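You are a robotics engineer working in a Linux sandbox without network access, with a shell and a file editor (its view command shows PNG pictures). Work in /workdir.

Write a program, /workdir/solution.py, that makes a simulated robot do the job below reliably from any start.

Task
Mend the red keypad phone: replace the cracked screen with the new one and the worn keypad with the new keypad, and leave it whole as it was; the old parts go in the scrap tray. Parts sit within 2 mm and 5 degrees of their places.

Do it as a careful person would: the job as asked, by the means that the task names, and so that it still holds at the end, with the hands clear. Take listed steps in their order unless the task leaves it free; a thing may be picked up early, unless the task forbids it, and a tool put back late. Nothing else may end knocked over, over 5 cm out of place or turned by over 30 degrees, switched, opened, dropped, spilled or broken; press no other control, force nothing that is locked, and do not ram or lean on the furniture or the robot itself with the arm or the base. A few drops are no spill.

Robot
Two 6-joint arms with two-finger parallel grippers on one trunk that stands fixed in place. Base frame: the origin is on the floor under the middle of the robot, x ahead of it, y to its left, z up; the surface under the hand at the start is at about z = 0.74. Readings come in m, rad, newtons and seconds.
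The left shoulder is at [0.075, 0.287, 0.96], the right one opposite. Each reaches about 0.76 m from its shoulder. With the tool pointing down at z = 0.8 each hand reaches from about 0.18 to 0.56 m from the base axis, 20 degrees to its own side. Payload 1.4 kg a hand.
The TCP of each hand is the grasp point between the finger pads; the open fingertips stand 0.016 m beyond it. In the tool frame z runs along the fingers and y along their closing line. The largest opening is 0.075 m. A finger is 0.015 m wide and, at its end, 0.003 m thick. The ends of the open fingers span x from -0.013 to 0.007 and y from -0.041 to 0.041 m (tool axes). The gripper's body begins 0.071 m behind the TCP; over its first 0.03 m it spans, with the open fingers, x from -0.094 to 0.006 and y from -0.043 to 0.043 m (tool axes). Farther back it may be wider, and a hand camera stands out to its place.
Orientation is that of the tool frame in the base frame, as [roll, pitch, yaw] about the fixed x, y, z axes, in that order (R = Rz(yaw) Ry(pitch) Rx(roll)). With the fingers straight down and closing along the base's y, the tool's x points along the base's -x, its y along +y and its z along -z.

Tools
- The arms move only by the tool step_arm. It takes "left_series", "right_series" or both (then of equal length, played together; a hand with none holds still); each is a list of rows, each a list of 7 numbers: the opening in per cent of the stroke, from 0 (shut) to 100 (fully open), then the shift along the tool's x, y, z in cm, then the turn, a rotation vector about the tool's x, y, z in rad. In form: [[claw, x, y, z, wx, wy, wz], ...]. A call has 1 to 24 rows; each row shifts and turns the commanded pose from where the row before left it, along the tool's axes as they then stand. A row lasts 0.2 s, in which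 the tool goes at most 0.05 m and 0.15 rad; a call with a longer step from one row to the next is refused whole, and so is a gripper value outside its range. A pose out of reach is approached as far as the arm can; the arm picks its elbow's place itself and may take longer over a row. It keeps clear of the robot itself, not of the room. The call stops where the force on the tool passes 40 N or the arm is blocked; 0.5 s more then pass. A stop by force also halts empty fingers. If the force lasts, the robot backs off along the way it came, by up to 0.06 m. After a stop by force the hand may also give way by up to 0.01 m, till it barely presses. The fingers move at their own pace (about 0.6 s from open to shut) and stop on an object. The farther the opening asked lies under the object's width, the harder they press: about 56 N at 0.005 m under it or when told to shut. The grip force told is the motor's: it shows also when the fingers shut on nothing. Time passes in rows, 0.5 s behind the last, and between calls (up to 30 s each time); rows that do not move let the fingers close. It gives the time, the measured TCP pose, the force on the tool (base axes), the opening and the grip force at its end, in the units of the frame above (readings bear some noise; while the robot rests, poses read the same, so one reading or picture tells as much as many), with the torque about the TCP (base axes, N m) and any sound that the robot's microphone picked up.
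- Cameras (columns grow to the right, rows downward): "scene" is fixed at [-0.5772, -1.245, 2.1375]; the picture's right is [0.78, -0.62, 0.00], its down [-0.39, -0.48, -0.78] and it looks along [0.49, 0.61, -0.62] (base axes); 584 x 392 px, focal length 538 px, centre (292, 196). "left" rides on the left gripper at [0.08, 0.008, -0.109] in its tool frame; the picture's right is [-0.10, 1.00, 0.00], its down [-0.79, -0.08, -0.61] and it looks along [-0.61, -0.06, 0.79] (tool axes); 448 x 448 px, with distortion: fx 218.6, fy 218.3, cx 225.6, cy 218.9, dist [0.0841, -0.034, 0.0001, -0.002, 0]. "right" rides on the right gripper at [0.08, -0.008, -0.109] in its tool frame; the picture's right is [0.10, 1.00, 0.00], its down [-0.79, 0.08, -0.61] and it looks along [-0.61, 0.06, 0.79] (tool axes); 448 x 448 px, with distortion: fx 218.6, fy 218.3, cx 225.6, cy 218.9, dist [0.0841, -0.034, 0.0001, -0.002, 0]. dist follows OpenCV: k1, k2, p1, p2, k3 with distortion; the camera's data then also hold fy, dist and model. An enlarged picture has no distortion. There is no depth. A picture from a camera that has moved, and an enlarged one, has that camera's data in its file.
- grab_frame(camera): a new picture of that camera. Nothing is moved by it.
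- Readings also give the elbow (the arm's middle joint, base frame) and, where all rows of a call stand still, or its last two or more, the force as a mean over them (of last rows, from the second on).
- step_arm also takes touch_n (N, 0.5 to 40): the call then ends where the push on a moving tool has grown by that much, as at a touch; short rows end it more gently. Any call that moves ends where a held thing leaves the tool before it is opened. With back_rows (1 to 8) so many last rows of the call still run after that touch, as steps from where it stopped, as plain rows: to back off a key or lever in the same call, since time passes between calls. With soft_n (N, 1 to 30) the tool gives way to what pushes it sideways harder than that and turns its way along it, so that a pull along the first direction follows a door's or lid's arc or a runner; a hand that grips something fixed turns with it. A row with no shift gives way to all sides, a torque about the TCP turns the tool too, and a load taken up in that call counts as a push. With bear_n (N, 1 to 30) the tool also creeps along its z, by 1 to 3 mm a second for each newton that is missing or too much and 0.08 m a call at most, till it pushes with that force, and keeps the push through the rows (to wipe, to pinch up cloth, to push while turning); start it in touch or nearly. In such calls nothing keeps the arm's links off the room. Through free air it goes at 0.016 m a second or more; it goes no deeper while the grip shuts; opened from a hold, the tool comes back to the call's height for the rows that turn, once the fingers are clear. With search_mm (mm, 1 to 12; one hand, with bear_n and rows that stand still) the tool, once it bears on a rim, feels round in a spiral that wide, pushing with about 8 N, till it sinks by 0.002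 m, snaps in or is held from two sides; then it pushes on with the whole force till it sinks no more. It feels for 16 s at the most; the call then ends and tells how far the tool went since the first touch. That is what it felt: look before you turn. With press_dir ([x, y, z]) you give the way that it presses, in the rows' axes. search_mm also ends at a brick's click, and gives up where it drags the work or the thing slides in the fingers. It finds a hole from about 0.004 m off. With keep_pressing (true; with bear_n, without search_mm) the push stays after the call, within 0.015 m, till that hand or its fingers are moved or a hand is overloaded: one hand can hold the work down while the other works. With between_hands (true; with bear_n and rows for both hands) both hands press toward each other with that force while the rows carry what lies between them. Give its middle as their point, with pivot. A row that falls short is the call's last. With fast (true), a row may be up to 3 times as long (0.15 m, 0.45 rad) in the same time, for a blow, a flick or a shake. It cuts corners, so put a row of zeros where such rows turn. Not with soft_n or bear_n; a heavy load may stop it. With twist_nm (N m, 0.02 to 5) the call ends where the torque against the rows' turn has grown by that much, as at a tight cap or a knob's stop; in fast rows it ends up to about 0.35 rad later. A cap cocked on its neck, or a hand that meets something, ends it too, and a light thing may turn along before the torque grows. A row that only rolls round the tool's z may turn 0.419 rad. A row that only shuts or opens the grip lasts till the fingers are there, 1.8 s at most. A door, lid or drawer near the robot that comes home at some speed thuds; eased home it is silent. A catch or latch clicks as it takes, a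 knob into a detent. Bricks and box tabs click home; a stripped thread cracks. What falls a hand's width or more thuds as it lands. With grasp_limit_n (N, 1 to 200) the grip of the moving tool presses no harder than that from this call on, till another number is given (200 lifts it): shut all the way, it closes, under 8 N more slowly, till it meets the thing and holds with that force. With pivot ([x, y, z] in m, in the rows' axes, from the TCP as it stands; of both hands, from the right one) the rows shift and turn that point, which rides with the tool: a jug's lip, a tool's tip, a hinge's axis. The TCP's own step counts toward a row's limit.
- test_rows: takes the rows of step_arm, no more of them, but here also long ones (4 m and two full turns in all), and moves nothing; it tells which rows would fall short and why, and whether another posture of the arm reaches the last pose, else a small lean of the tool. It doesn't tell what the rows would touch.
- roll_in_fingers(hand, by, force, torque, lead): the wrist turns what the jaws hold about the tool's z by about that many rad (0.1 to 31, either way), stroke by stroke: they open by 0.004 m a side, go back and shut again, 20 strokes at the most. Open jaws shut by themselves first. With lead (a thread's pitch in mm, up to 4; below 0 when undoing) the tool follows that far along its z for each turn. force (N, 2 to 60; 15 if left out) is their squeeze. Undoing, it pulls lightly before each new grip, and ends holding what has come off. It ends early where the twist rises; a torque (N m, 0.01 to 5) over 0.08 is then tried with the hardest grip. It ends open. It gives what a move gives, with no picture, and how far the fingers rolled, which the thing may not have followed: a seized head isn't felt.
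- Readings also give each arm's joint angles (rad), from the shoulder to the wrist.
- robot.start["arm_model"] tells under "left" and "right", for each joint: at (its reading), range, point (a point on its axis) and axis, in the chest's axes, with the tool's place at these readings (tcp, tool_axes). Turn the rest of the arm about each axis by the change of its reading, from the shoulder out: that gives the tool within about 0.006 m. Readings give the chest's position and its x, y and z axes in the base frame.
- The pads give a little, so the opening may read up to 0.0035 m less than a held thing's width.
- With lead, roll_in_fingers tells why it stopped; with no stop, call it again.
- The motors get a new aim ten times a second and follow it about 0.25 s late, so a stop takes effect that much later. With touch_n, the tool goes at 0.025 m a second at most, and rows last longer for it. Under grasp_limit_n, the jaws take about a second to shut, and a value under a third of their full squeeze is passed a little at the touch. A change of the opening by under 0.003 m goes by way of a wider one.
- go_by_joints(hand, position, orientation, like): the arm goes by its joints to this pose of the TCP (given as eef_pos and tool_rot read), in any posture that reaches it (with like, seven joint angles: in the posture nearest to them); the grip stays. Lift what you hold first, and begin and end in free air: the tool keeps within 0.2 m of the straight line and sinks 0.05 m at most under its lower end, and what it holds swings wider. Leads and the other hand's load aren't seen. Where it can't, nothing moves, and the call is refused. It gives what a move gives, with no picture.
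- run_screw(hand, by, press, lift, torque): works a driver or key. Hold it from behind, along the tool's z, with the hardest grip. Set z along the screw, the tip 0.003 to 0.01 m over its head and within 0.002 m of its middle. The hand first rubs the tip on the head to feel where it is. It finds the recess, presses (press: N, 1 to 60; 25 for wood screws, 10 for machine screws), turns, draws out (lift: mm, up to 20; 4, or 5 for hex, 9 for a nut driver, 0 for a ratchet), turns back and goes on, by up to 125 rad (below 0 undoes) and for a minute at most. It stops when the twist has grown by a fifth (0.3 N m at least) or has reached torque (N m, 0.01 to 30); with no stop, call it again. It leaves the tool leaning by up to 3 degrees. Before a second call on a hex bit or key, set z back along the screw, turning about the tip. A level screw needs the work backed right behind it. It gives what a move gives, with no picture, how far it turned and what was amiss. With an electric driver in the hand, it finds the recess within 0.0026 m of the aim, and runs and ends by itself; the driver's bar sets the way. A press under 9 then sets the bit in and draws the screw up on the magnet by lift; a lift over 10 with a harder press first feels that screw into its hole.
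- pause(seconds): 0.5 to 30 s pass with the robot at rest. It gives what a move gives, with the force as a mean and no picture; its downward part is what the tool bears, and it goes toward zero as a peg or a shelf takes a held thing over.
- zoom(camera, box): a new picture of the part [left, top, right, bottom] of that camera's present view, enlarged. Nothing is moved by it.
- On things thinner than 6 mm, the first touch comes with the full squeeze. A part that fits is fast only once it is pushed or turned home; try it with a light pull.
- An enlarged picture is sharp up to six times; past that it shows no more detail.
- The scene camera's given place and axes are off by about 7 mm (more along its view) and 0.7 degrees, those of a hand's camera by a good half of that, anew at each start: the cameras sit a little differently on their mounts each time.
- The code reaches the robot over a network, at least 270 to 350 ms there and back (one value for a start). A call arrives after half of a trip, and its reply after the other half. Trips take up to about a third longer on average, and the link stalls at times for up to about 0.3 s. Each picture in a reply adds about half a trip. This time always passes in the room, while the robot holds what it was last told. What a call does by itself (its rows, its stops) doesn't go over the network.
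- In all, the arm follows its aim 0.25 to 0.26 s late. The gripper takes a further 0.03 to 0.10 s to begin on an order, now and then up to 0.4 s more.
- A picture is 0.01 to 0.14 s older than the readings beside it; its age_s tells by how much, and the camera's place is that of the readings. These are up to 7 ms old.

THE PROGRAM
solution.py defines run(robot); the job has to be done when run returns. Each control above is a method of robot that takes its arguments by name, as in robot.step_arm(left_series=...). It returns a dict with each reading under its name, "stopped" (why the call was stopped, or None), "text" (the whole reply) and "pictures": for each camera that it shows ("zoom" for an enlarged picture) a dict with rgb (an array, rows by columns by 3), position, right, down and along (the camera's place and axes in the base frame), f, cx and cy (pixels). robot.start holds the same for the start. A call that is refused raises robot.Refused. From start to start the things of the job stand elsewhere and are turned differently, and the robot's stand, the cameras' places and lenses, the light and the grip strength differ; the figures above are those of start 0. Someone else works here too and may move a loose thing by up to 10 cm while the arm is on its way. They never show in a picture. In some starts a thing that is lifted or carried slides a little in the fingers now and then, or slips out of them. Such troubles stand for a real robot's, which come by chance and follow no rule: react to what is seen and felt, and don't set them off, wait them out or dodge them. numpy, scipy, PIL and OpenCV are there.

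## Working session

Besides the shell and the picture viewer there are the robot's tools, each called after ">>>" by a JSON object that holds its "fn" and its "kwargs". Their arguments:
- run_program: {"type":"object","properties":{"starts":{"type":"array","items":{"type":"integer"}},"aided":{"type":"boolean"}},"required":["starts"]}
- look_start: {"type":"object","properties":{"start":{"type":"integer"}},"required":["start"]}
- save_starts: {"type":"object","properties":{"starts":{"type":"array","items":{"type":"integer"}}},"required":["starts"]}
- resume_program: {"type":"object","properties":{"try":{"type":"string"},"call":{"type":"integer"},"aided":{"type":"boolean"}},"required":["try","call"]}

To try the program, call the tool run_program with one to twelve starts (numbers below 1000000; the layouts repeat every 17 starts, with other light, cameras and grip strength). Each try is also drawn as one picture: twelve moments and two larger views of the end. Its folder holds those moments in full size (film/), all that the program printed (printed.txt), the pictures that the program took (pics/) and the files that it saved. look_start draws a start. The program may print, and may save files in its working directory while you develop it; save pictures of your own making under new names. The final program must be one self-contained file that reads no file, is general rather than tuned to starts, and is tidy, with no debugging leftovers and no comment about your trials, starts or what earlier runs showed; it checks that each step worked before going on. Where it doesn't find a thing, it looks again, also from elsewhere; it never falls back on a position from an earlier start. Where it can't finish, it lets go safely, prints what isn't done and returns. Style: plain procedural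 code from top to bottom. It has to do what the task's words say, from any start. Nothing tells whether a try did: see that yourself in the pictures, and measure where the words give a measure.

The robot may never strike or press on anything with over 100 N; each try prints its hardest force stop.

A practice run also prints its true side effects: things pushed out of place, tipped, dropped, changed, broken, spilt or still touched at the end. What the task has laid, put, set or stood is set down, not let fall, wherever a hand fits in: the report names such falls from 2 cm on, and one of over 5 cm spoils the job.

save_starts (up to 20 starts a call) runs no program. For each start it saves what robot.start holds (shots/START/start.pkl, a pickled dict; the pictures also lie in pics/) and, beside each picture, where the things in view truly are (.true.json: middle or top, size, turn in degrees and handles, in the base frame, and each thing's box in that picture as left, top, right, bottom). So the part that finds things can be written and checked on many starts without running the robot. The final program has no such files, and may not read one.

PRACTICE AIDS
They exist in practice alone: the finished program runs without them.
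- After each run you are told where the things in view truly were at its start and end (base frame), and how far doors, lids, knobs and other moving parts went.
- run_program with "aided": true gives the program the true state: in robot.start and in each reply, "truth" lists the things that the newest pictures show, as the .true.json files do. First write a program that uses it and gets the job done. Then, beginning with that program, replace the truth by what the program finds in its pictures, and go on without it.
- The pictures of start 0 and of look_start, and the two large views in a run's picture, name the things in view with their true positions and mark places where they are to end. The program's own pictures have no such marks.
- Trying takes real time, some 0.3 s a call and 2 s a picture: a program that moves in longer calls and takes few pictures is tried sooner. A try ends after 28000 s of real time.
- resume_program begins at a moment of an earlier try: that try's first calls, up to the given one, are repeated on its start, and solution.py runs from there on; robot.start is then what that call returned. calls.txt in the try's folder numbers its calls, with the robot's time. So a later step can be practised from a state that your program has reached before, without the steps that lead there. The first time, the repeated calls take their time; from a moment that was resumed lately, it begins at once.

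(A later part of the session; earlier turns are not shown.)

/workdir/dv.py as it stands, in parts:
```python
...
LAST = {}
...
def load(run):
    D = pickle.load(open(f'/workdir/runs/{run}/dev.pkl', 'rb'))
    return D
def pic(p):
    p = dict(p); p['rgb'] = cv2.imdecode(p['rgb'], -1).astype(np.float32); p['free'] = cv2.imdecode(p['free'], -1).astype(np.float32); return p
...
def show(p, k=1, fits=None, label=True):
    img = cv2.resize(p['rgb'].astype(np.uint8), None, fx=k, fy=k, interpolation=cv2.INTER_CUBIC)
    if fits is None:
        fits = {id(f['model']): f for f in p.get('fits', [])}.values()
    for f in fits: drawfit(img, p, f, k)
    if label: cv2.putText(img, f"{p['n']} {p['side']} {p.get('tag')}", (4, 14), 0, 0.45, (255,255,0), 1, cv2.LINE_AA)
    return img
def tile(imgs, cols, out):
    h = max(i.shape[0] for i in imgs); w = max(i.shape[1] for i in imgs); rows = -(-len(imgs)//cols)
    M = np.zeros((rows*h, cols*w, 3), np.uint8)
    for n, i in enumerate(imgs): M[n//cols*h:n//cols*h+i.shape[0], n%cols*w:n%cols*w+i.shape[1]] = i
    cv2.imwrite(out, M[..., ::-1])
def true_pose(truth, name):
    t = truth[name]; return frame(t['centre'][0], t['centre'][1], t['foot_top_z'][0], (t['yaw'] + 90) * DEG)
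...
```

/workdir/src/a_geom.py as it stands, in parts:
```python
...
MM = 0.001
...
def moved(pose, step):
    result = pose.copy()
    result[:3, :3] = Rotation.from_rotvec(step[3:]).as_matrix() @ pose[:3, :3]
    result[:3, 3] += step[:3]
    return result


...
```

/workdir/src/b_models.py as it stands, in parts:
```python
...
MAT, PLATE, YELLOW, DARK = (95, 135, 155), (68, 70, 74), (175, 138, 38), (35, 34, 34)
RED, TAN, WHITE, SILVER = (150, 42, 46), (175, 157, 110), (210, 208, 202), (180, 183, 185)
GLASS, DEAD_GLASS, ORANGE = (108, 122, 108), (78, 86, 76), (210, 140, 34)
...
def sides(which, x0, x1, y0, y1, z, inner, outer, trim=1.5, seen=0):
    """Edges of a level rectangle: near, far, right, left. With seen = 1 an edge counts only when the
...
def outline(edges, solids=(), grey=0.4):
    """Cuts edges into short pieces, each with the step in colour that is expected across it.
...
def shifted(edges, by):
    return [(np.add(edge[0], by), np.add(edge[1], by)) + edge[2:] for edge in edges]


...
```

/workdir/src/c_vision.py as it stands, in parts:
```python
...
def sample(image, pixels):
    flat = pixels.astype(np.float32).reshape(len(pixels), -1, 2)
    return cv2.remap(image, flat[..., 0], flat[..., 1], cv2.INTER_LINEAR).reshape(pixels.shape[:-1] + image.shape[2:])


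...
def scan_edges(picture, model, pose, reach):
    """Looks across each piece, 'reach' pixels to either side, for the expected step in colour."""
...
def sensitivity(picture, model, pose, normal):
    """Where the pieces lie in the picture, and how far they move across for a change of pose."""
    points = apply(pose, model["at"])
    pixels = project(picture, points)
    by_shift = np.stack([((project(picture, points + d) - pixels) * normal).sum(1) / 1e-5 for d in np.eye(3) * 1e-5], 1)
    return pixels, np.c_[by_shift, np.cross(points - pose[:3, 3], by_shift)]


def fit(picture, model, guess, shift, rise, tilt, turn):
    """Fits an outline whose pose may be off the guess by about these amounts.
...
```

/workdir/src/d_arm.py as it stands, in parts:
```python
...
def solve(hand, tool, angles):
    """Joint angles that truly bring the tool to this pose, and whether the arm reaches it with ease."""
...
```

View /workdir/o.png

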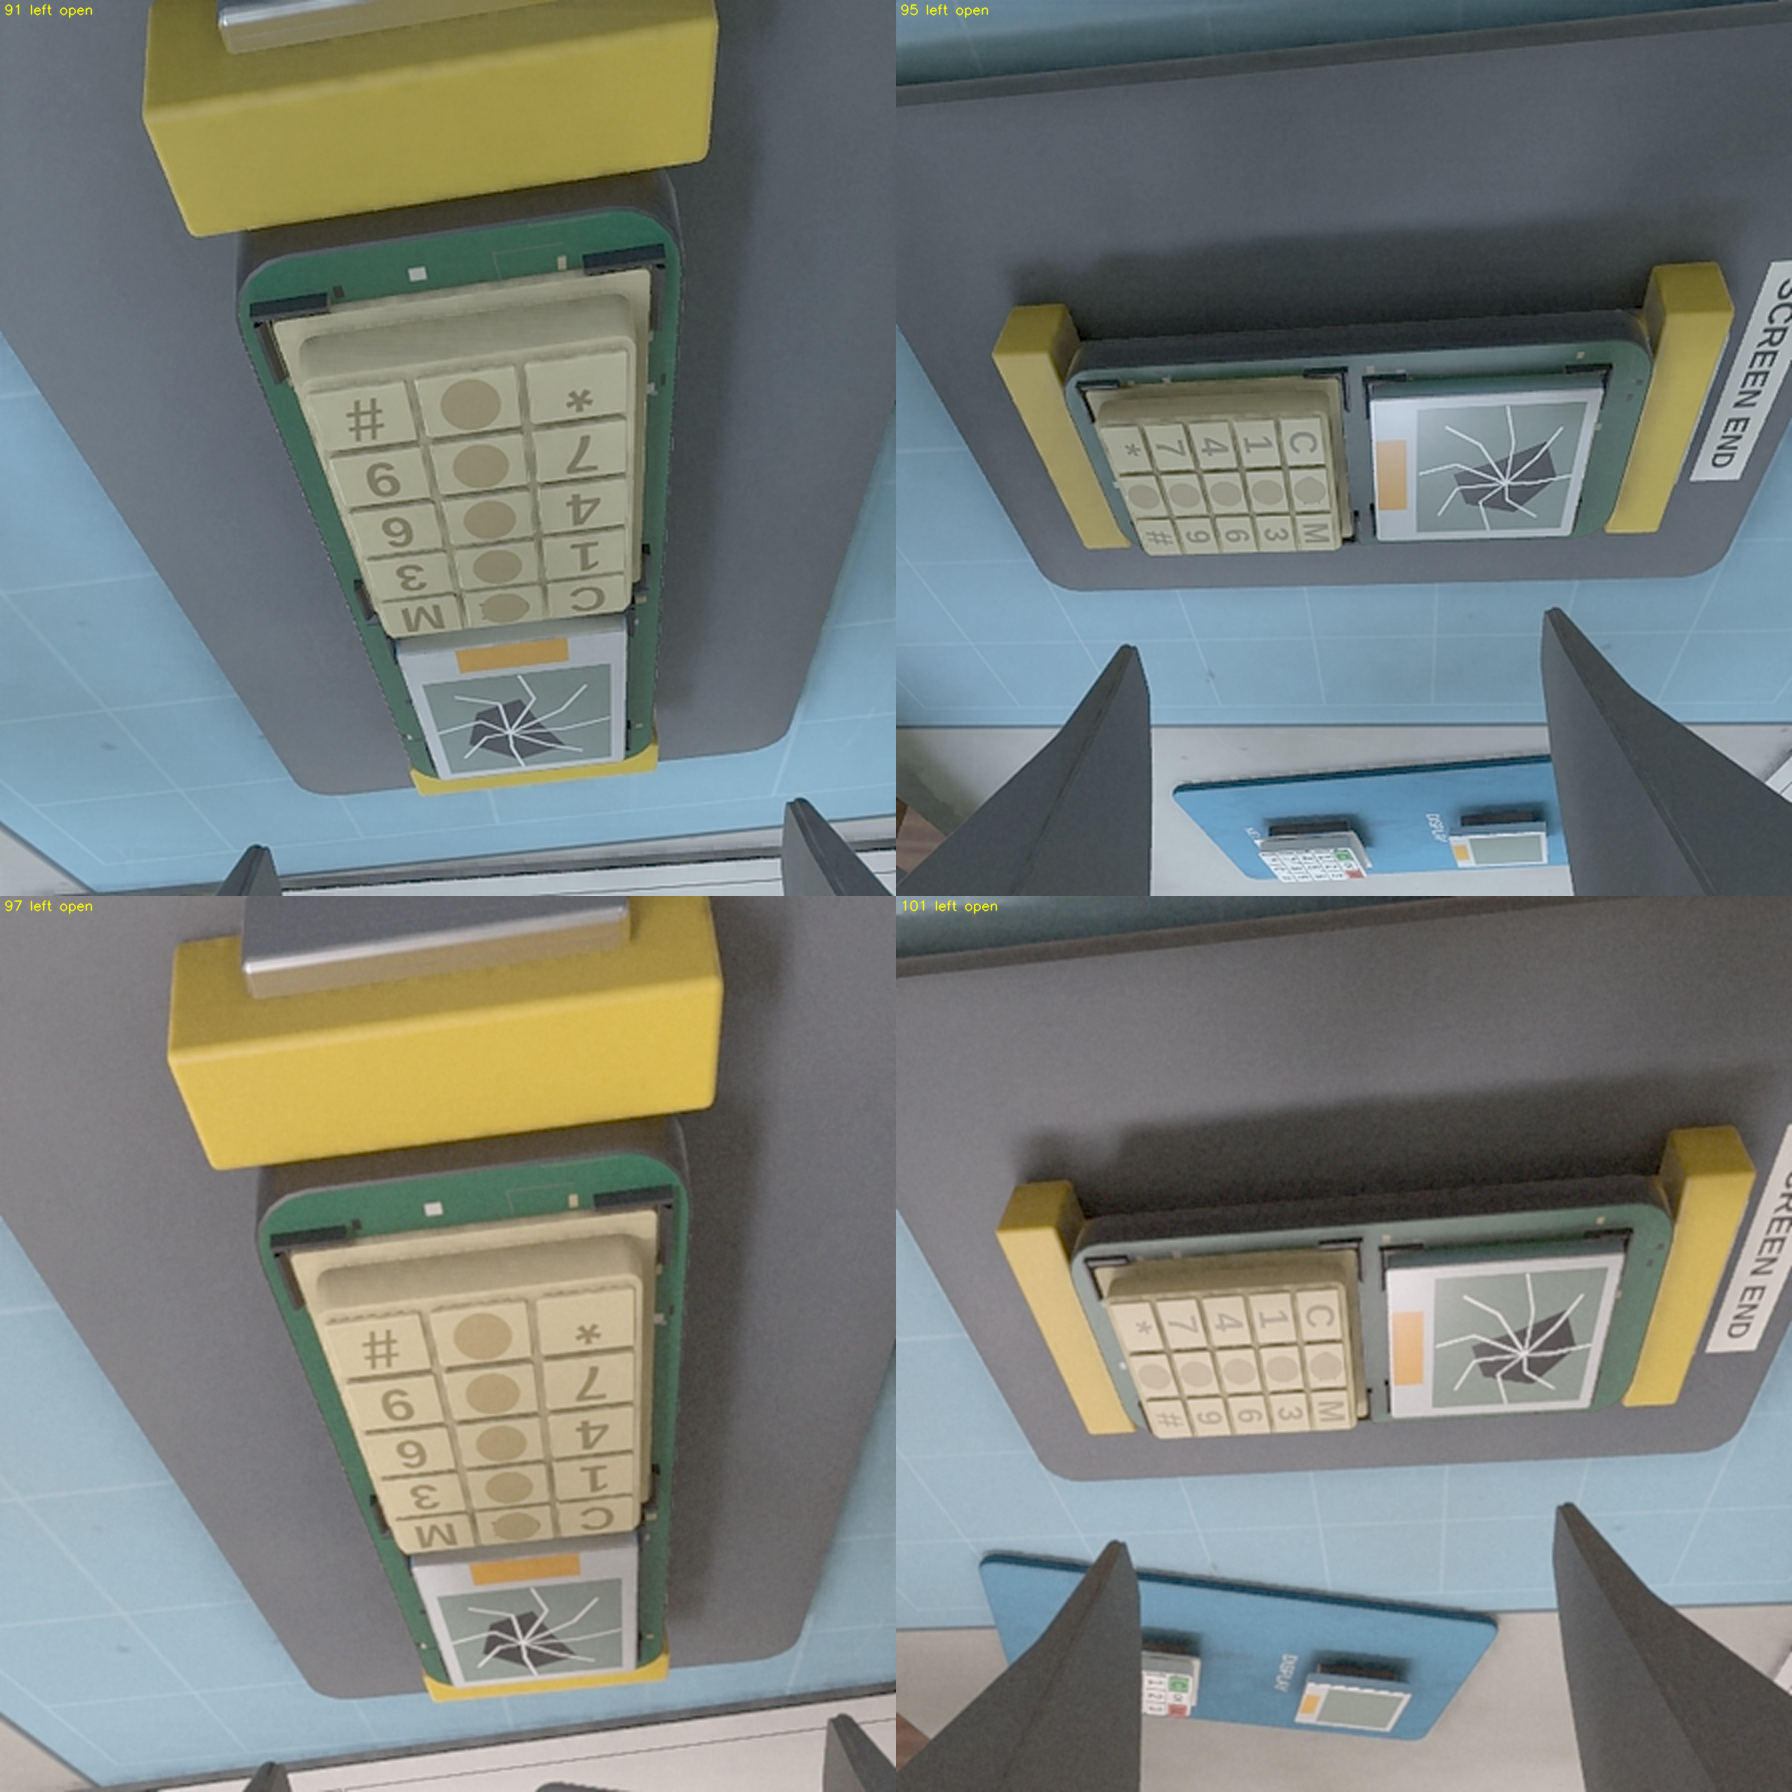

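View /workdir/o2.png

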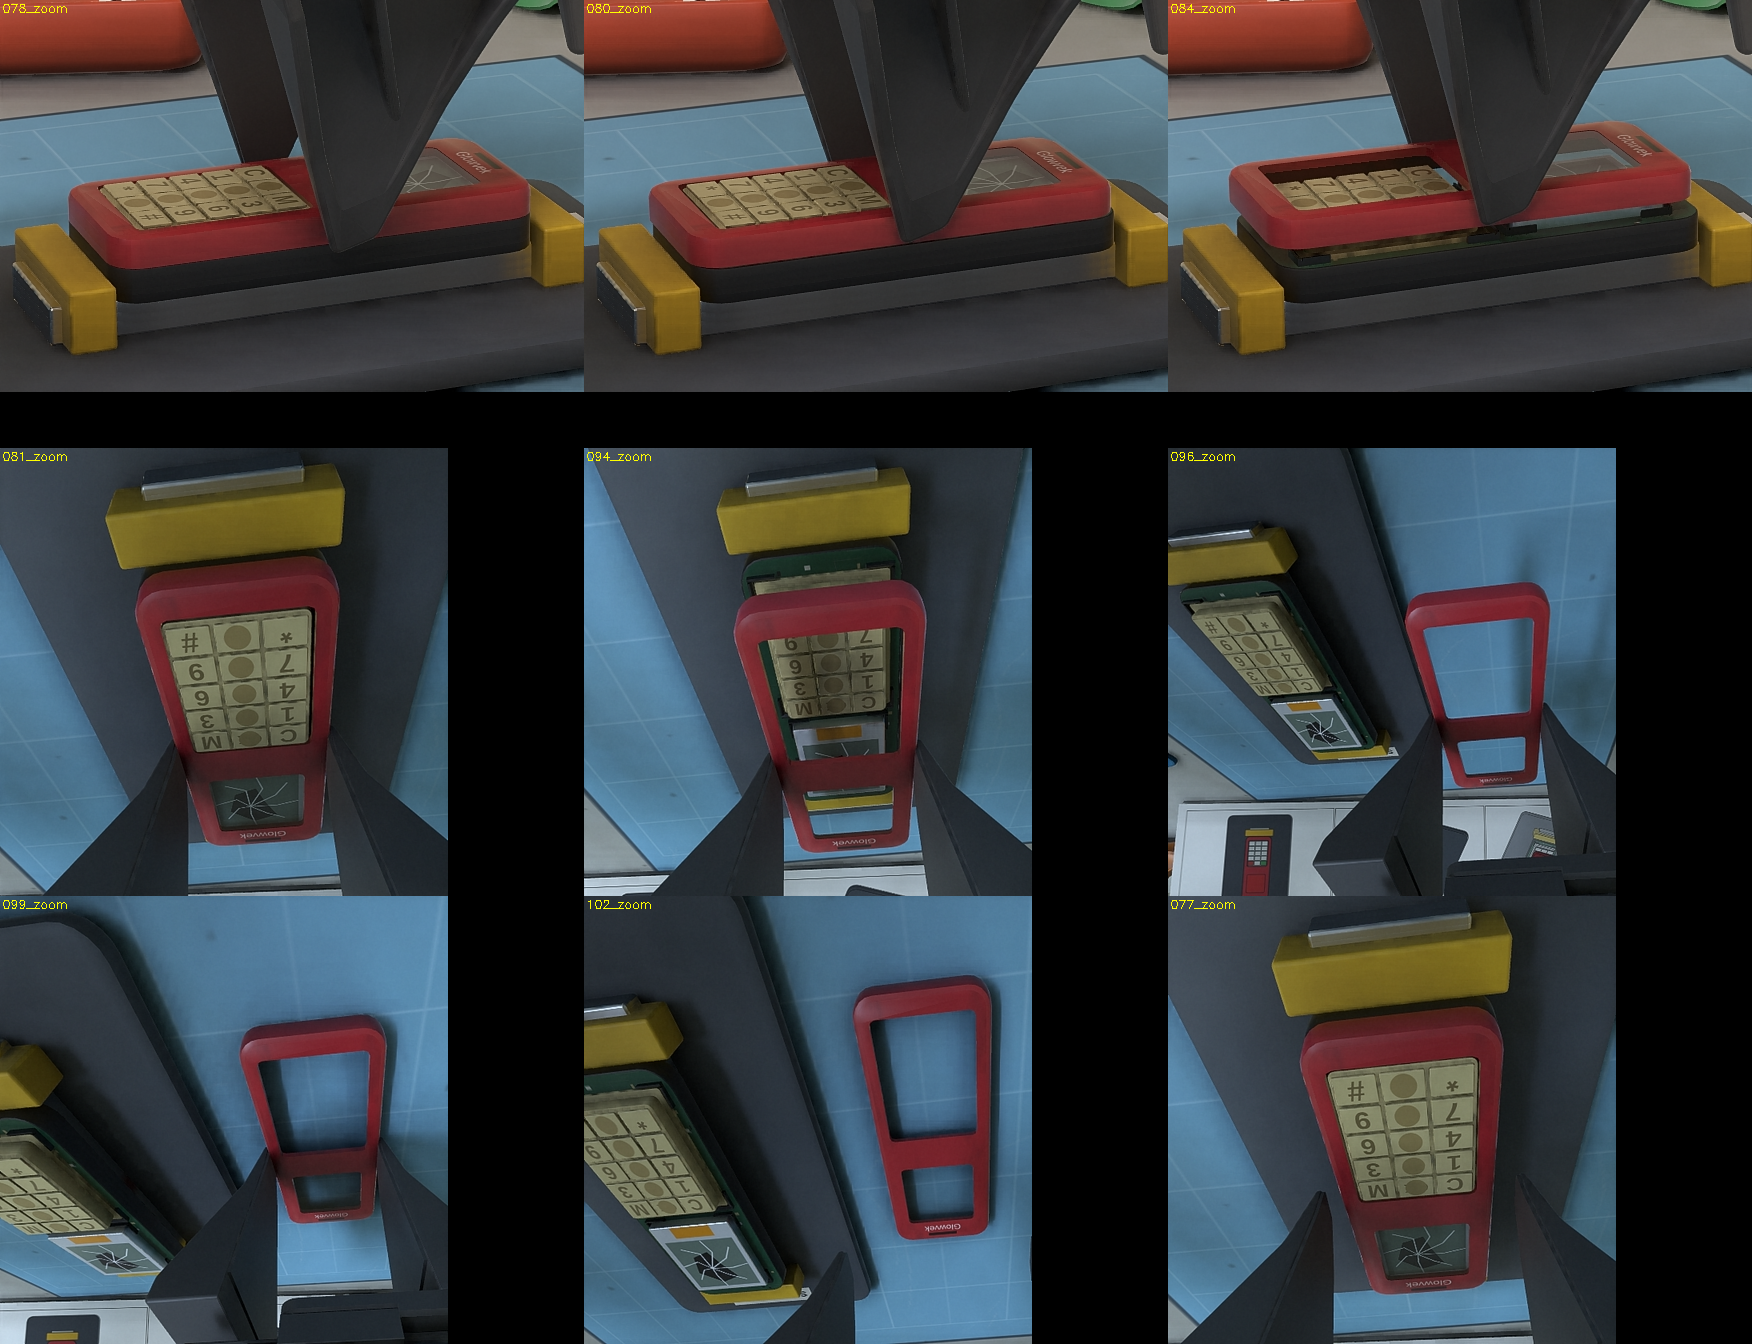

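```bash
cd /workdir
cat ba.py; sed -n 1,200p vis.py | grep -n "def " ; cat t7.py; grep -v '^ *$' runs/007_start12/printed.txt | cut -c1-200 | tail -32
```

```text
from vis import *
import pickle
np.set_printoptions(precision=2,suppress=True,linewidth=200)
def groups(pics):
    G=[]
    for p in pics:
        if G and G[-1][0]['read'] is p['read'] and G[-1][0]['hand']==p['hand']: G[-1].append(p)
        else: G.append([p])
    return G
def adjust(make,P,G,Ts,fixed=(),sigs=(1.0,0.8,0.5,0.5,0.3,0.3,0.2),blocks=(),sd=2.0,report=True,prior=None):
    """make(P,pic)->edges; Ts[g] pose per group; sigs in mm; prior=(T0s,sd6)"""
    P=dict(P); P0=dict(P); names=[k for k in P if k not in fixed]; Ts=list(Ts); k=len(names)
    for sg in sigs:
      for rep in range(3):
        N=k+6*len(G); H=np.zeros((N,N)); b=np.zeros(N); stat=[]; cache={}
        for g,grp in enumerate(G):
            for p in grp:
                key=p.get('key')
                if key not in cache:
                    m=pieces(make(P,p),blocks); c=np.bincount(m['edge'])
                    cache[key]=m,np.stack([pieces(make({**P,n:P[n]+1},p),counts=c)['at']-m['at'] for n in names],-1)
                m,D=cache[key]
                T=Ts[g]; px=p['f']/np.linalg.norm(T[:3,3]-p['pose'][:3,3])*MM; sig=max(sg*px,0.6)
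                uv,n,score,peak,where,seen=profiles(p,m,T,int(3*sig)+2)
                like=score*peak*np.exp(-0.5*(where/(1.5*sig))**2); i=like.argmax(1); rows=np.arange(len(i)); r=where[rows,i]; w=like[rows,i]/(1+(r/sig)**2)/sig**2
                _,Jp=jac(p,m,T,n)
                A=np.zeros((len(r),N)); A[:,:k]=np.einsum('nc,nck->nk',Jp[:,:3]@T[:3,:3],D); A[:,k+6*g:k+6*g+6]=Jp
                H+=A.T@(A*w[:,None]); b+=A.T@(w*r)
                c0=sample(p['img'],(uv+n*(r[:,None]-2.5))[:,None])[:,0]; c1=sample(p['img'],(uv+n*(r[:,None]+2.5))[:,None])[:,0]
                stat.append(np.c_[m['edge'],seen,like[rows,i]>0.2,r/px,c0,c1])
            if prior:
                s=slice(k+6*g,k+6*g+6); H[s,s]+=np.diag(1/prior[1]**2); b[s]-=gap(Ts[g],prior[0][g])/prior[1]**2
        H[:k,:k]+=np.eye(k)/sd**2; b[:k]-=np.array([P[n]-P0[n] for n in names])/sd**2; H[k:,k:]+=np.eye(N-k)*1e3
        d=np.linalg.solve(H,b)
        for j,n in enumerate(names): P[n]+=d[j]
        Ts=[moved(T,d[k+6*g:k+6*g+6]) for g,T in enumerate(Ts)]
    s=np.sqrt(np.diag(inv(H)))
    print(', '.join(f"{n}={P[n]:.2f}"+(f"({s[j]:.2f})" if s[j]>0.15 else '') for j,n in enumerate(names)))
    if report:
        S=np.vstack(stat)
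        for j,e in enumerate(make(P,p)):
            a=S[(S[:,0]==j)&(S[:,1]>0)]; g=a[a[:,2]>0]; c=(np.add(e[0],e[1])/2).round(1)
            if len(g): print(c,f"n{len(a)} ok{len(g)/len(a):.2f} m{g[:,3].mean():.2f} s{g[:,3].std():.2f}",np.median(g[:,4:],0).astype(int))
            else: print(c,'none',len(a))
    return P,Ts
6:def frame(p=(0,0,0),yaw=0.0):
8:def apply(T,P): return np.asarray(P)@T[:3,:3].T+T[:3,3]
9:def gap(A,B): return np.r_[A[:3,3]-B[:3,3],Rot.from_matrix(A[:3,:3]@B[:3,:3].T).as_rotvec()]
10:def moved(T,d):
12:def cam(p):
14:def project(pic,P):
17:def sample(img,uv):
20:def pieces(edges,blocks=(),length=4.0,counts=None,grey=0.4):
29:def in_sight(pic,m,T):
38:def profiles(pic,m,T,reach):
56:def jac(pic,m,T,n):
59:def fit(pic,m,T0,shift,turn,tilt,rise,detail=False):
86:def bird(pic,T,half,step):
90:def finger_hulls(opening,margin):
99:def prep(p,tool=None,opening=0.075,margin=0.007):
106:def draw(pic,m,T,d=None,k=2,im=None):
114:def tile(ims,cols,f='tmp/a.png'):
118:def gridded(pic,T,half,step=0.2e-3,every=10):
125:def loadpics(run):
135:def tframe(p,name,z=None):
137:def box(x0,x1,y0,y1,z,i,o,trim=1.0,sides='nfrl',seen=0):
from ba import *
BL=(45,120,165);TAB=(165,163,155);WH=(215,215,210);GL=(115,138,120);OR=(250,160,25);RK=(190,50,45);GK=(70,155,75);SI=(195,198,203)
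def make(P,p=None):
    g=type('P',(),P); kc=-40; sc=48
    return (box(-g.px+g.d,g.px+g.d,-g.py,g.py,g.pz,BL,TAB,12,seen=1)
     +box(kc-g.fx,kc+g.fx,-g.fy,g.fy,g.fz,WH,BL,2,'nrl',1)+box(kc-g.fx,kc+g.fx,-g.fy,g.fy,g.fz0,WH,BL,2,'nrl',-1)+box(kc-g.kx,kc+g.kx,-g.ky,g.ky,g.kz,WH,BL,2,'frl',1)
     +box(g.r0,g.r1,-g.ry1,-g.ry0,g.rz,RK,WH,1,'nrl')+box(g.r0,g.r1,g.ry0,g.ry1,g.rz,GK,WH,1,'nrl')
     +box(sc-g.sx,sc+g.sx,-g.sy,g.sy,g.sz,SI,BL,1.5,seen=1)+box(g.g0,g.g1,-g.gy,g.gy,g.gz,GL,SI,1)+box(g.o0,g.o1,-g.oy,g.oy,g.gz,OR,SI,1,'frl'))
P=dict(d=0,px=95,py=55,pz=4.1,fx=24.5,fy=19.8,fz=16.5,fz0=13,kx=21.8,ky=17.3,kz=20.8,r0=-26.5,r1=-18.5,ry0=6.2,ry1=17,rz=20.8,sx=21,sy=17.9,sz=17.9,g0=35.6,g1=66.5,gy=15.5,gz=18,o0=27.5,o1=33.6,oy=8.8)
BK=[((-64,-19.4,13.4),(-16,19.4,16)),((-61.4,-16.9,14),(-18.6,16.9,20.5))]
m=pieces(make(P),BK); G=[];Ts=[]
for g in groups([p for r in ('005_start0','005_start2') for p in loadpics(r) if p['tag'] in('new keypad','new screen')]):
    p=g[0]; T0=tframe(p,'spares board'); T,q=fit(p,m,T0,0.02,0.1,0.08,0.02); T,q=fit(p,m,T,0.005,0.05,0.08,0.02)
    for p in g: G.append([p]); Ts.append(T)
P,Ts=adjust(make,P,G,Ts,("px","gz","r1","o0"),blocks=BK,report=False)
TR=(190,65,35)
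def mt(P,p=None):
    g=type('P',(),P); return box(-g.x,g.x,-g.y,g.y,g.z,TR,TAB,15,seen=1)+box(-g.x0,g.x0,-g.y0,g.y0,g.z0,TR,TAB,15,seen=-1)
P=dict(x=85,y=70,z=24,x0=85,y0=70,z0=1); G=[];Ts=[]
for p in [p for r in ('005_start0','005_start2') for p in loadpics(r) if p['tag']=='tray']:
    T,q=fit(p,pieces(mt(P)),tframe(p,'scrap tray'),0.02,0.1,0.08,0.02); G.append([p]); Ts.append(T)
P,Ts=adjust(mt,P,G,Ts,('x','z'))
m=pieces(mt(P)); tile([draw(G[g][0],m,Ts[g],fit(G[g][0],m,Ts[g],0.001,0.01,0.01,0.001,True)[2],1) for g in (0,1,5,6)],4)
[52 58s] q 0.72 corr [-0.  -0.1 -0.1 -1.8  0.7  1.9] miss [ 0.9 -0.1  2.6 -1.8 -9.3 10.3]
[53 60s]       step [ 0.  -5.6  0.   0.   3.6  6.7] got [-0.2 -4.7 -2.7  2.   9.9  9. ] lag [  2.8 -34.1 -15.   15.6  12.6  13.5]
[54 60s] q 0.72 corr [ 1.3  0.4  1.7  1.5 -4.4  3.2] miss [ 0.  -0.5  1.6 -1.7 -5.1  1. ]
[55 62s]       step [ 0.  -3.   0.   0.   0.   3.6] got [-0.5 -0.6 -1.   1.   0.1  2.5] lag [  3.2 -36.1 -14.   14.6  12.5  15.7]
[56 62s] q 0.74 corr [-0.   0.3  0.  -0.2  0.7 -0.3] miss [-0.2 -0.2  1.2 -0.5 -4.  -2.1]
[57 64s]       step [0.  0.  0.  0.  0.  1.7] got [-0.2 -0.6 -0.7  0.   0.5  0.7] lag [  3.4 -35.5 -13.3  14.5  12.   16.2]
[57 64s] ---
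[59 66s] q 0.86 corr [-0.9 -0.9 -1.8  2.8  1.6 -1.3] miss [-1.1 -1.6 -2.8  7.6  1.2 -7.9]
[60 68s]       step [5.4 6.8 0.  0.  0.  0. ] got [ 3.2  6.   6.3 -5.5 -0.  -0.1] lag [  9.2  22.7   8.3 -14.8  18.1  10.4]
[61 68s] q 0.82 corr [ 0.1 -0.1 -0.   0.5 -1.1 -0. ] miss [ 1.5 -1.5  0.9  4.9 -5.9 -4.6]
[62 70s]       step [  0.    0.    0.  -11.4   0.   -4.7] got [  1.1   1.4   1.  -17.9   1.7  -4.2] lag [  8.   21.3   7.3 -16.2  16.4 -13.3]
[63 70s] q 0.82 corr [-0.   0.3  0.2  0.2 -0.2 -0.1] miss [-1.8  0.5  0.8  9.1  8.3 -0.5]
[64 72s]       step [ 0.   0.   0.   0.   0.  -7.3] got [ 1.2  1.2 -0.2 -0.   0.8 -5.9] lag [  6.8  20.1   7.4 -16.2  15.6 -14.4]
[65 72s] q 0.83 corr [ 0.1  0.1 -0.2  1.5 -0.3 -0.8] miss [-1.5  0.6  1.   6.9  7.7  4.9]
[66 74s]       step [0.  0.  0.  0.  3.9 0. ] got [-0.1  0.3  0.7 -1.2  0.2 -4.8] lag [  6.9  19.8   6.7 -15.   20.6  -9.6]
[67 74s] q 0.8 corr [ 0.2  0.2 -0.  -0.  -0.8  0.2] miss [-1.2  0.4  1.3  4.6  7.3  9.1]
[68 76s]       step [ 0.  -4.7  0.   9.8  0.   6.4] got [ 0.  -3.7 -1.   6.2  4.2  4.9] lag [  6.9 -36.    7.7  23.3  16.4  14.2]
[69 76s] q 0.75 corr [ 0.2 -0.3  1.5 -2.   0.1  1.6] miss [-1.  -0.5  1.4  0.7  7.7  4.6]
[70 78s]       step [ 0.  -3.2  0.   0.   0.   3.2] got [ 0.2 -1.2  0.3  6.3  1.3  1.7] lag [  6.7 -37.6   7.3  17.   15.1  14.9]
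[71 78s] q 0.81 corr [ 0.2  0.1  0.1  0.2 -1.   1.3] miss [ 0.5 -1.1  1.6 -1.8  2.4  4. ]
[72 80s]       step [  0.    0.    0.  -11.2   0.    0. ] got [ 0.2 -3.4  0.2 -7.1 -0.1 -0.3] lag [  6.5 -34.2   7.1 -22.9  15.2  15.2]
[73 80s] q 0.82 corr [ 0.3 -0.2  0.2 -0.7 -1.4 -0.3] miss [-1.3 -0.1 -0.1  2.3 10.   4.1]
[75 84s]    send left 2 heel [453.3 108.9 773.7] lag [  5.1 -33.8   6.9 -21.   16.    9.7] F [5.7, -2.2, -0.4] op 0.0468 53.2
[78 86s]    send left 1 heel [454.2 110.6 774.1] lag [ -1.5 -46.9 -26.3  37.8  -9.3 -10. ] F [2.1, -0.9, -4.6] op 0.0468 54.0
[80 87s]    send left 1 heel [454.7 110.2 783.9] lag [ -1.7 -31.8 -31.7  38.4  -9.  -10.2] F [0.0, -0.6, -3.9] op 0.0468 54.3
[82 88s]    send left 1 heel [455.2 110.4 789.5] lag [ -0.7 -31.4 -29.4  35.8  -8.6  -9.7] F [-0.4, -0.1, -3.1] op 0.0468 53.4
[84 90s]    send left 1 heel [454.9 110.7 794. ] lag [ -0.4 -32.2 -29.5  35.1  -9.   -9.8] F [-0.3, 0.2, -2.7] op 0.0468 54.0
[87 94s]    send left 12 heel [452.6 221.9 799.4] lag [ -3.7 -34.6  17.2 -23.6 -15.9 -12. ] F [4.7, -1.5, -1.6] op 0.0468 54.0
[89 98s]    send left 9 heel [452.2 218.7 741.8] lag [  4.3  24.5  12.4 -15.  -14.1  15.7] F [0.7, 0.6, 3.3] op 0.0468 54.1
[91 99s]    send left 2 heel [450.5 218.9 738.8] lag [  4.1  16.6  12.  -14.3 -13.5  15.2] F [-0.4, 0.6, 2.9] op 0.0616 0.1
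[92 102s]    send left 7 heel [452.4 218.9 810.4] lag [  4.7 -31.3 -22.2  28.7 -14.4  16.1] F [0.1, 0.0, -2.9] op 0.0616 0.1
[106 126s] real 172 cpu 6
```

```bash
cd /workdir; cat > ba2.py <<'E'
from dv import *
def pieces(edges, counts=None):
    at=[]; eid=[]; cs=[]
    for j,(s,e,*_) in enumerate(edges):
        al=np.subtract(e,s); c=int(np.clip(round(norm(al)/4),1,14)) if counts is None else counts[j]; cs.append(c)
        for t in (np.arange(c)+.5)/c: at.append((s+t*al)*MM); eid.append(j)
    return np.array(at),np.array(eid),cs
def adjust(make,P,pics,Ts,fixed=(),sigs=(1.0,0.8,0.5,0.5,0.3,0.3,0.2),solids=(),sd=2.0,report=True):
    P=dict(P); P0=dict(P); names=[k for k in P if k not in fixed]; Ts=list(Ts); k=len(names)
    mk=lambda P: make(type('P',(),P))
    for sg in sigs:
      for rep in range(3):
        N=k+6*len(pics); H=np.zeros((N,N)); b=np.zeros(N); stat=[]
        m=outline(mk(P),solids); at,eid,cs=pieces(mk(P)); D=np.stack([pieces(mk({**P,n:P[n]+1}),cs)[0]-at for n in names],-1)
        for g,p in enumerate(pics):
            T=Ts[g]; px=p['f']/norm(T[:3,3]-p['eye'][:3,3])*MM; sig=max(sg*px,0.6)
            uv,n,score,where,seen=scan_edges(p,m,T,int(3*sig)+2)
            like=score*np.exp(-0.5*(where/(1.5*sig))**2); i=like.argmax(1); rows=np.arange(len(i)); r=where[rows,i]; w=like[rows,i]/(1+(r/sig)**2)/sig**2
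            _,Jp=sensitivity(p,m,T,n)
            A=np.zeros((len(r),N)); A[:,:k]=np.einsum('nc,nck->nk',Jp[:,:3]@T[:3,:3],D); A[:,k+6*g:k+6*g+6]=Jp
            H+=A.T@(A*w[:,None]); b+=A.T@(w*r); rr=np.where(like[rows,i]>0.2,r,0)[:,None]
            c0=sample(p['rgb'],(uv+n*(rr-2.5))[:,None])[:,0]; c1=sample(p['rgb'],(uv+n*(rr+2.5))[:,None])[:,0]
            stat.append(np.c_[eid,seen,like[rows,i]>0.2,r/px,c0,c1])
        H[:k,:k]+=np.eye(k)/sd**2; b[:k]-=np.array([P[n]-P0[n] for n in names])/sd**2; H[k:,k:]+=np.eye(N-k)*1e3
        d=np.linalg.solve(H,b)
        for j,n in enumerate(names): P[n]+=d[j]
        Ts=[moved(T,d[k+6*g:k+6*g+6]) for g,T in enumerate(Ts)]
    s=np.sqrt(np.diag(inv(H)))
    print(', '.join(f"{n}={P[n]:.2f}"+(f"({s[j]:.2f})" if s[j]>0.15 else '') for j,n in enumerate(names)))
    if report:
        S=np.vstack(stat)
        for j,e in enumerate(mk(P)):
            a=S[(S[:,0]==j)&(S[:,1]>0)]; g=a[a[:,2]>0]; c=(np.add(e[0],e[1])/2).round(1)
            if len(g): print(c,e[5],f"n{len(a)} ok{len(g)/len(a):.2f} m{g[:,3].mean():.2f} s{g[:,3].std():.2f}",np.median(a[:,4:],0).astype(int))
            elif len(a): print(c,e[5],'none',len(a),np.median(a[:,4:],0).astype(int))
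    return P,Ts
def view(p,m,T,k=2,gamma=0.7):
    fit(p,m,T,1e-5,1e-5,1e-5,1e-5); p=dict(p); p['rgb']=255*(p['rgb']/255)**gamma
    return show(p,k,[dict(LAST)])
E
cat > t11.py <<'E'
from ba2 import *
PCB=(28,72,48); GREY=(60,65,70)
pics=[pic(p) for r in ('007_start13','007_start12') for p in load(r)['pics'] if p['tag']=='open']
def make(g):
    return (sides("nf", -95, 95.3, -60, 60, 8.8, PLATE, MAT, 12, 1)
      + sides("frl", -g.j1, -g.j0, -g.jy, g.jy, g.jz, YELLOW, PLATE, seen=1)+ sides("frl", g.j0, g.j1, -g.jy, g.jy, g.jz, YELLOW, PLATE, seen=1)
      + sides("f", 77.8, 89.05, -25.15, 25.15, 10.3, WHITE, PLATE)
      + sides('nfrl',-g.px,g.px,-g.py,g.py,g.pz,PCB,PLATE,8)
      + shifted(sides('nrl',-g.fx,g.fx,-g.fy,g.fy,g.fz,TAN,PCB,10,1)+sides('nrl',-g.fx,g.fx,-g.fy,g.fy,g.fz0,TAN,PCB,10,-1)
         +sides('f',-g.kx,g.kx,-g.ky,g.ky,g.kz,TAN,PCB,3,1)
         +[((g.gx+i*g.gp,-15,g.gz),(g.gx+i*g.gp,15,g.gz),(1,0,0),TAN,(110,98,70),0) for i in range(4)]
         +[((-20,s*g.gy,g.gz),(20,s*g.gy,g.gz),(0,s,0),TAN,(110,98,70),0) for s in (1,-1)]
         ,(g.kc,0,29))
      + shifted(sides('nfrl',-21,21,-17.88,17.88,4.95,SILVER,PCB,2)+sides('nfrl',-12.3,18.55,-15.5,15.5,5,GLASS,SILVER,1)+sides('frl',-20.5,-14.4,-8.78,8.78,5,ORANGE,SILVER,1),(g.sc,0,g.sz)))
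P=dict(j0=56.45,j1=68.25,jy=26.05,jz=25.75,px=55.3,py=23.3,pz=29,fx=24.5,fy=20,fz=2,fz0=0,kx=22.4,ky=17.9,kz=7.5,kc=-25.5,sc=25.5,sz=29,gx=-13.5,gp=8.8,gz=7.7,gy=5.4)
SOL=[((-47.3,-17.3,29),(-3.7,17.3,36))]
m=outline(make(type('P',(),P)),SOL); Ts=[]
for p in pics:
    T,q=fit(p,m,true_pose(p['truth'],'phone vice'),0.02,0.01,0.08,0.1); T,q=fit(p,m,T,0.004,0.01,0.08,0.03); Ts.append(T); print(round(q,2),end=' ')
P,Ts=adjust(make,P,pics,Ts,('sz','sc','ky'),solids=SOL)
m=outline(make(type('P',(),P)),SOL)
tile([view(pics[i],m,Ts[i]) for i in (7,8,9,11)],2,'o.png'); pickle.dump(Ts,open('tmp/t11.pkl','wb'))
E
python3 t11.py
```

```text
0.9 0.77 0.83 0.77 0.83 0.83 0.91 0.71 0.82 0.79 0.83 0.87 j0=56.77, j1=67.97, jy=25.86, jz=25.65, px=55.80, py=23.64, pz=29.23, fx=24.49(1.00), fy=20.18, fz=0.34(0.24), fz0=0.38, kx=22.38(1.00), kz=7.56, kc=-25.77(1.00), gx=-13.76(1.00), gp=8.73, gz=8.41, gy=5.27
[-95.    0.    8.8] 1 n40 ok1.00 m-0.05 s0.06 [ 52  53  57  79 100 119]
[95.3  0.   8.8] 1 n107 ok0.85 m-0.02 s0.12 [ 57  60  64  82 116 122]
[-56.8   0.   25.6] 1 n73 ok0.90 m-0.02 s0.17 [125  99  32  33  30  14]
[-62.4 -25.9  25.6] 1 n16 ok1.00 m0.02 s0.16 [145 122  55  63  64  71]
[-62.4  25.9  25.6] 1 n8 ok1.00 m-0.16 s0.17 [147 118  32  33  34  35]
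[68.   0.  25.6] 1 n144 ok1.00 m0.00 s0.07 [136 117  35  71  68  70]
[ 62.4 -25.9  25.6] 1 n20 ok1.00 m0.04 s0.11 [140 124  41  53  57  61]
[62.4 25.9 25.6] 1 n12 ok1.00 m0.02 s0.11 [132 115  32  52  57  59]
[89.   0.  10.3] 0 n105 ok0.53 m-0.11 s0.15 [135 134 128  55  59  59]
[-55.8   0.   29.2] 0 n83 ok0.33 m0.03 s0.22 [37 59 47 48 44 33]
[55.8  0.  29.2] 0 none 96 [ 30  52  37 132 105  31]
[  0.  -23.6  29.2] 0 n156 ok0.81 m0.04 s0.15 [34 58 44 48 54 61]
[ 0.  23.6 29.2] 0 n168 ok0.36 m0.05 s0.24 [25 44 34 20 19 18]
[-50.3   0.   29.3] 1 none 5 [189 169 138 119 114  99]
[-25.8 -20.2  29.3] 1 n42 ok1.00 m-0.04 s0.09 [123 125  93  36  54  40]
[-25.8  20.2  29.3] 1 n28 ok1.00 m0.14 s0.11 [60 54 34 21 29 19]
[-50.3   0.   29.4] -1 n40 ok1.00 m0.01 s0.12 [98 97 77 29 51 33]
[-25.8 -20.2  29.4] -1 n14 ok1.00 m-0.23 s0.11 [139 128  95  26  51  36]
[-25.8  20.2  29.4] -1 n42 ok0.98 m0.04 s0.08 [54 46 28 14 24 17]
[-3.4  0.  36.6] 1 n56 ok1.00 m0.01 s0.08 [120 111  82  22  32  25]
[-39.5   0.   37.4] 0 n96 ok1.00 m-0.00 s0.06 [117 117  91  85  83  61]
[-30.8   0.   37.4] 0 n96 ok1.00 m-0.00 s0.07 [118 117  90  87  85  61]
[-22.1   0.   37.4] 0 n96 ok1.00 m0.00 s0.06 [119 118  88  87  84  58]
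[-13.3   0.   37.4] 0 n96 ok1.00 m0.00 s0.07 [119 115  85  89  86  61]
[-25.8   5.3  37.4] 0 n120 ok1.00 m-0.01 s0.09 [127 123  96  83  82  60]
[-25.8  -5.3  37.4] 0 n120 ok1.00 m0.02 s0.09 [126 124  99  93  86  62]
[ 4.5  0.  34. ] 0 n96 ok0.83 m0.02 s0.15 [119 114  94  45  51  46]
[46.5  0.  34. ] 0 n96 ok0.83 m0.01 s0.05 [117 128 133  30  48  34]
[ 25.5 -17.9  34. ] 0 n120 ok1.00 m0.04 s0.06 [128 144 152  35  53  45]
[25.5 17.9 34. ] 0 n120 ok1.00 m0.06 s0.11 [113 120 125  23  32  29]
[13.2  0.  34. ] 0 n84 ok1.00 m0.02 s0.05 [ 66  78  76 119 127 134]
[44.  0. 34.] 0 n84 ok1.00 m0.03 s0.06 [ 69  80  75 124 128 128]
[ 28.6 -15.5  34. ] 0 n84 ok1.00 m0.01 s0.03 [ 79  92  86 127 144 154]
[28.6 15.5 34. ] 0 n84 ok1.00 m-0.01 s0.05 [ 63  77  72 112 120 125]
[11.1  0.  34. ] 0 n48 ok1.00 m0.04 s0.10 [131  90  23 119 127 133]
[ 8.  -8.8 34. ] 0 n12 ok1.00 m0.03 s0.08 [133  93  23 120 126 135]
[ 8.   8.8 34. ] 0 n12 ok1.00 m-0.02 s0.05 [133  90  25 116 124 133]
```

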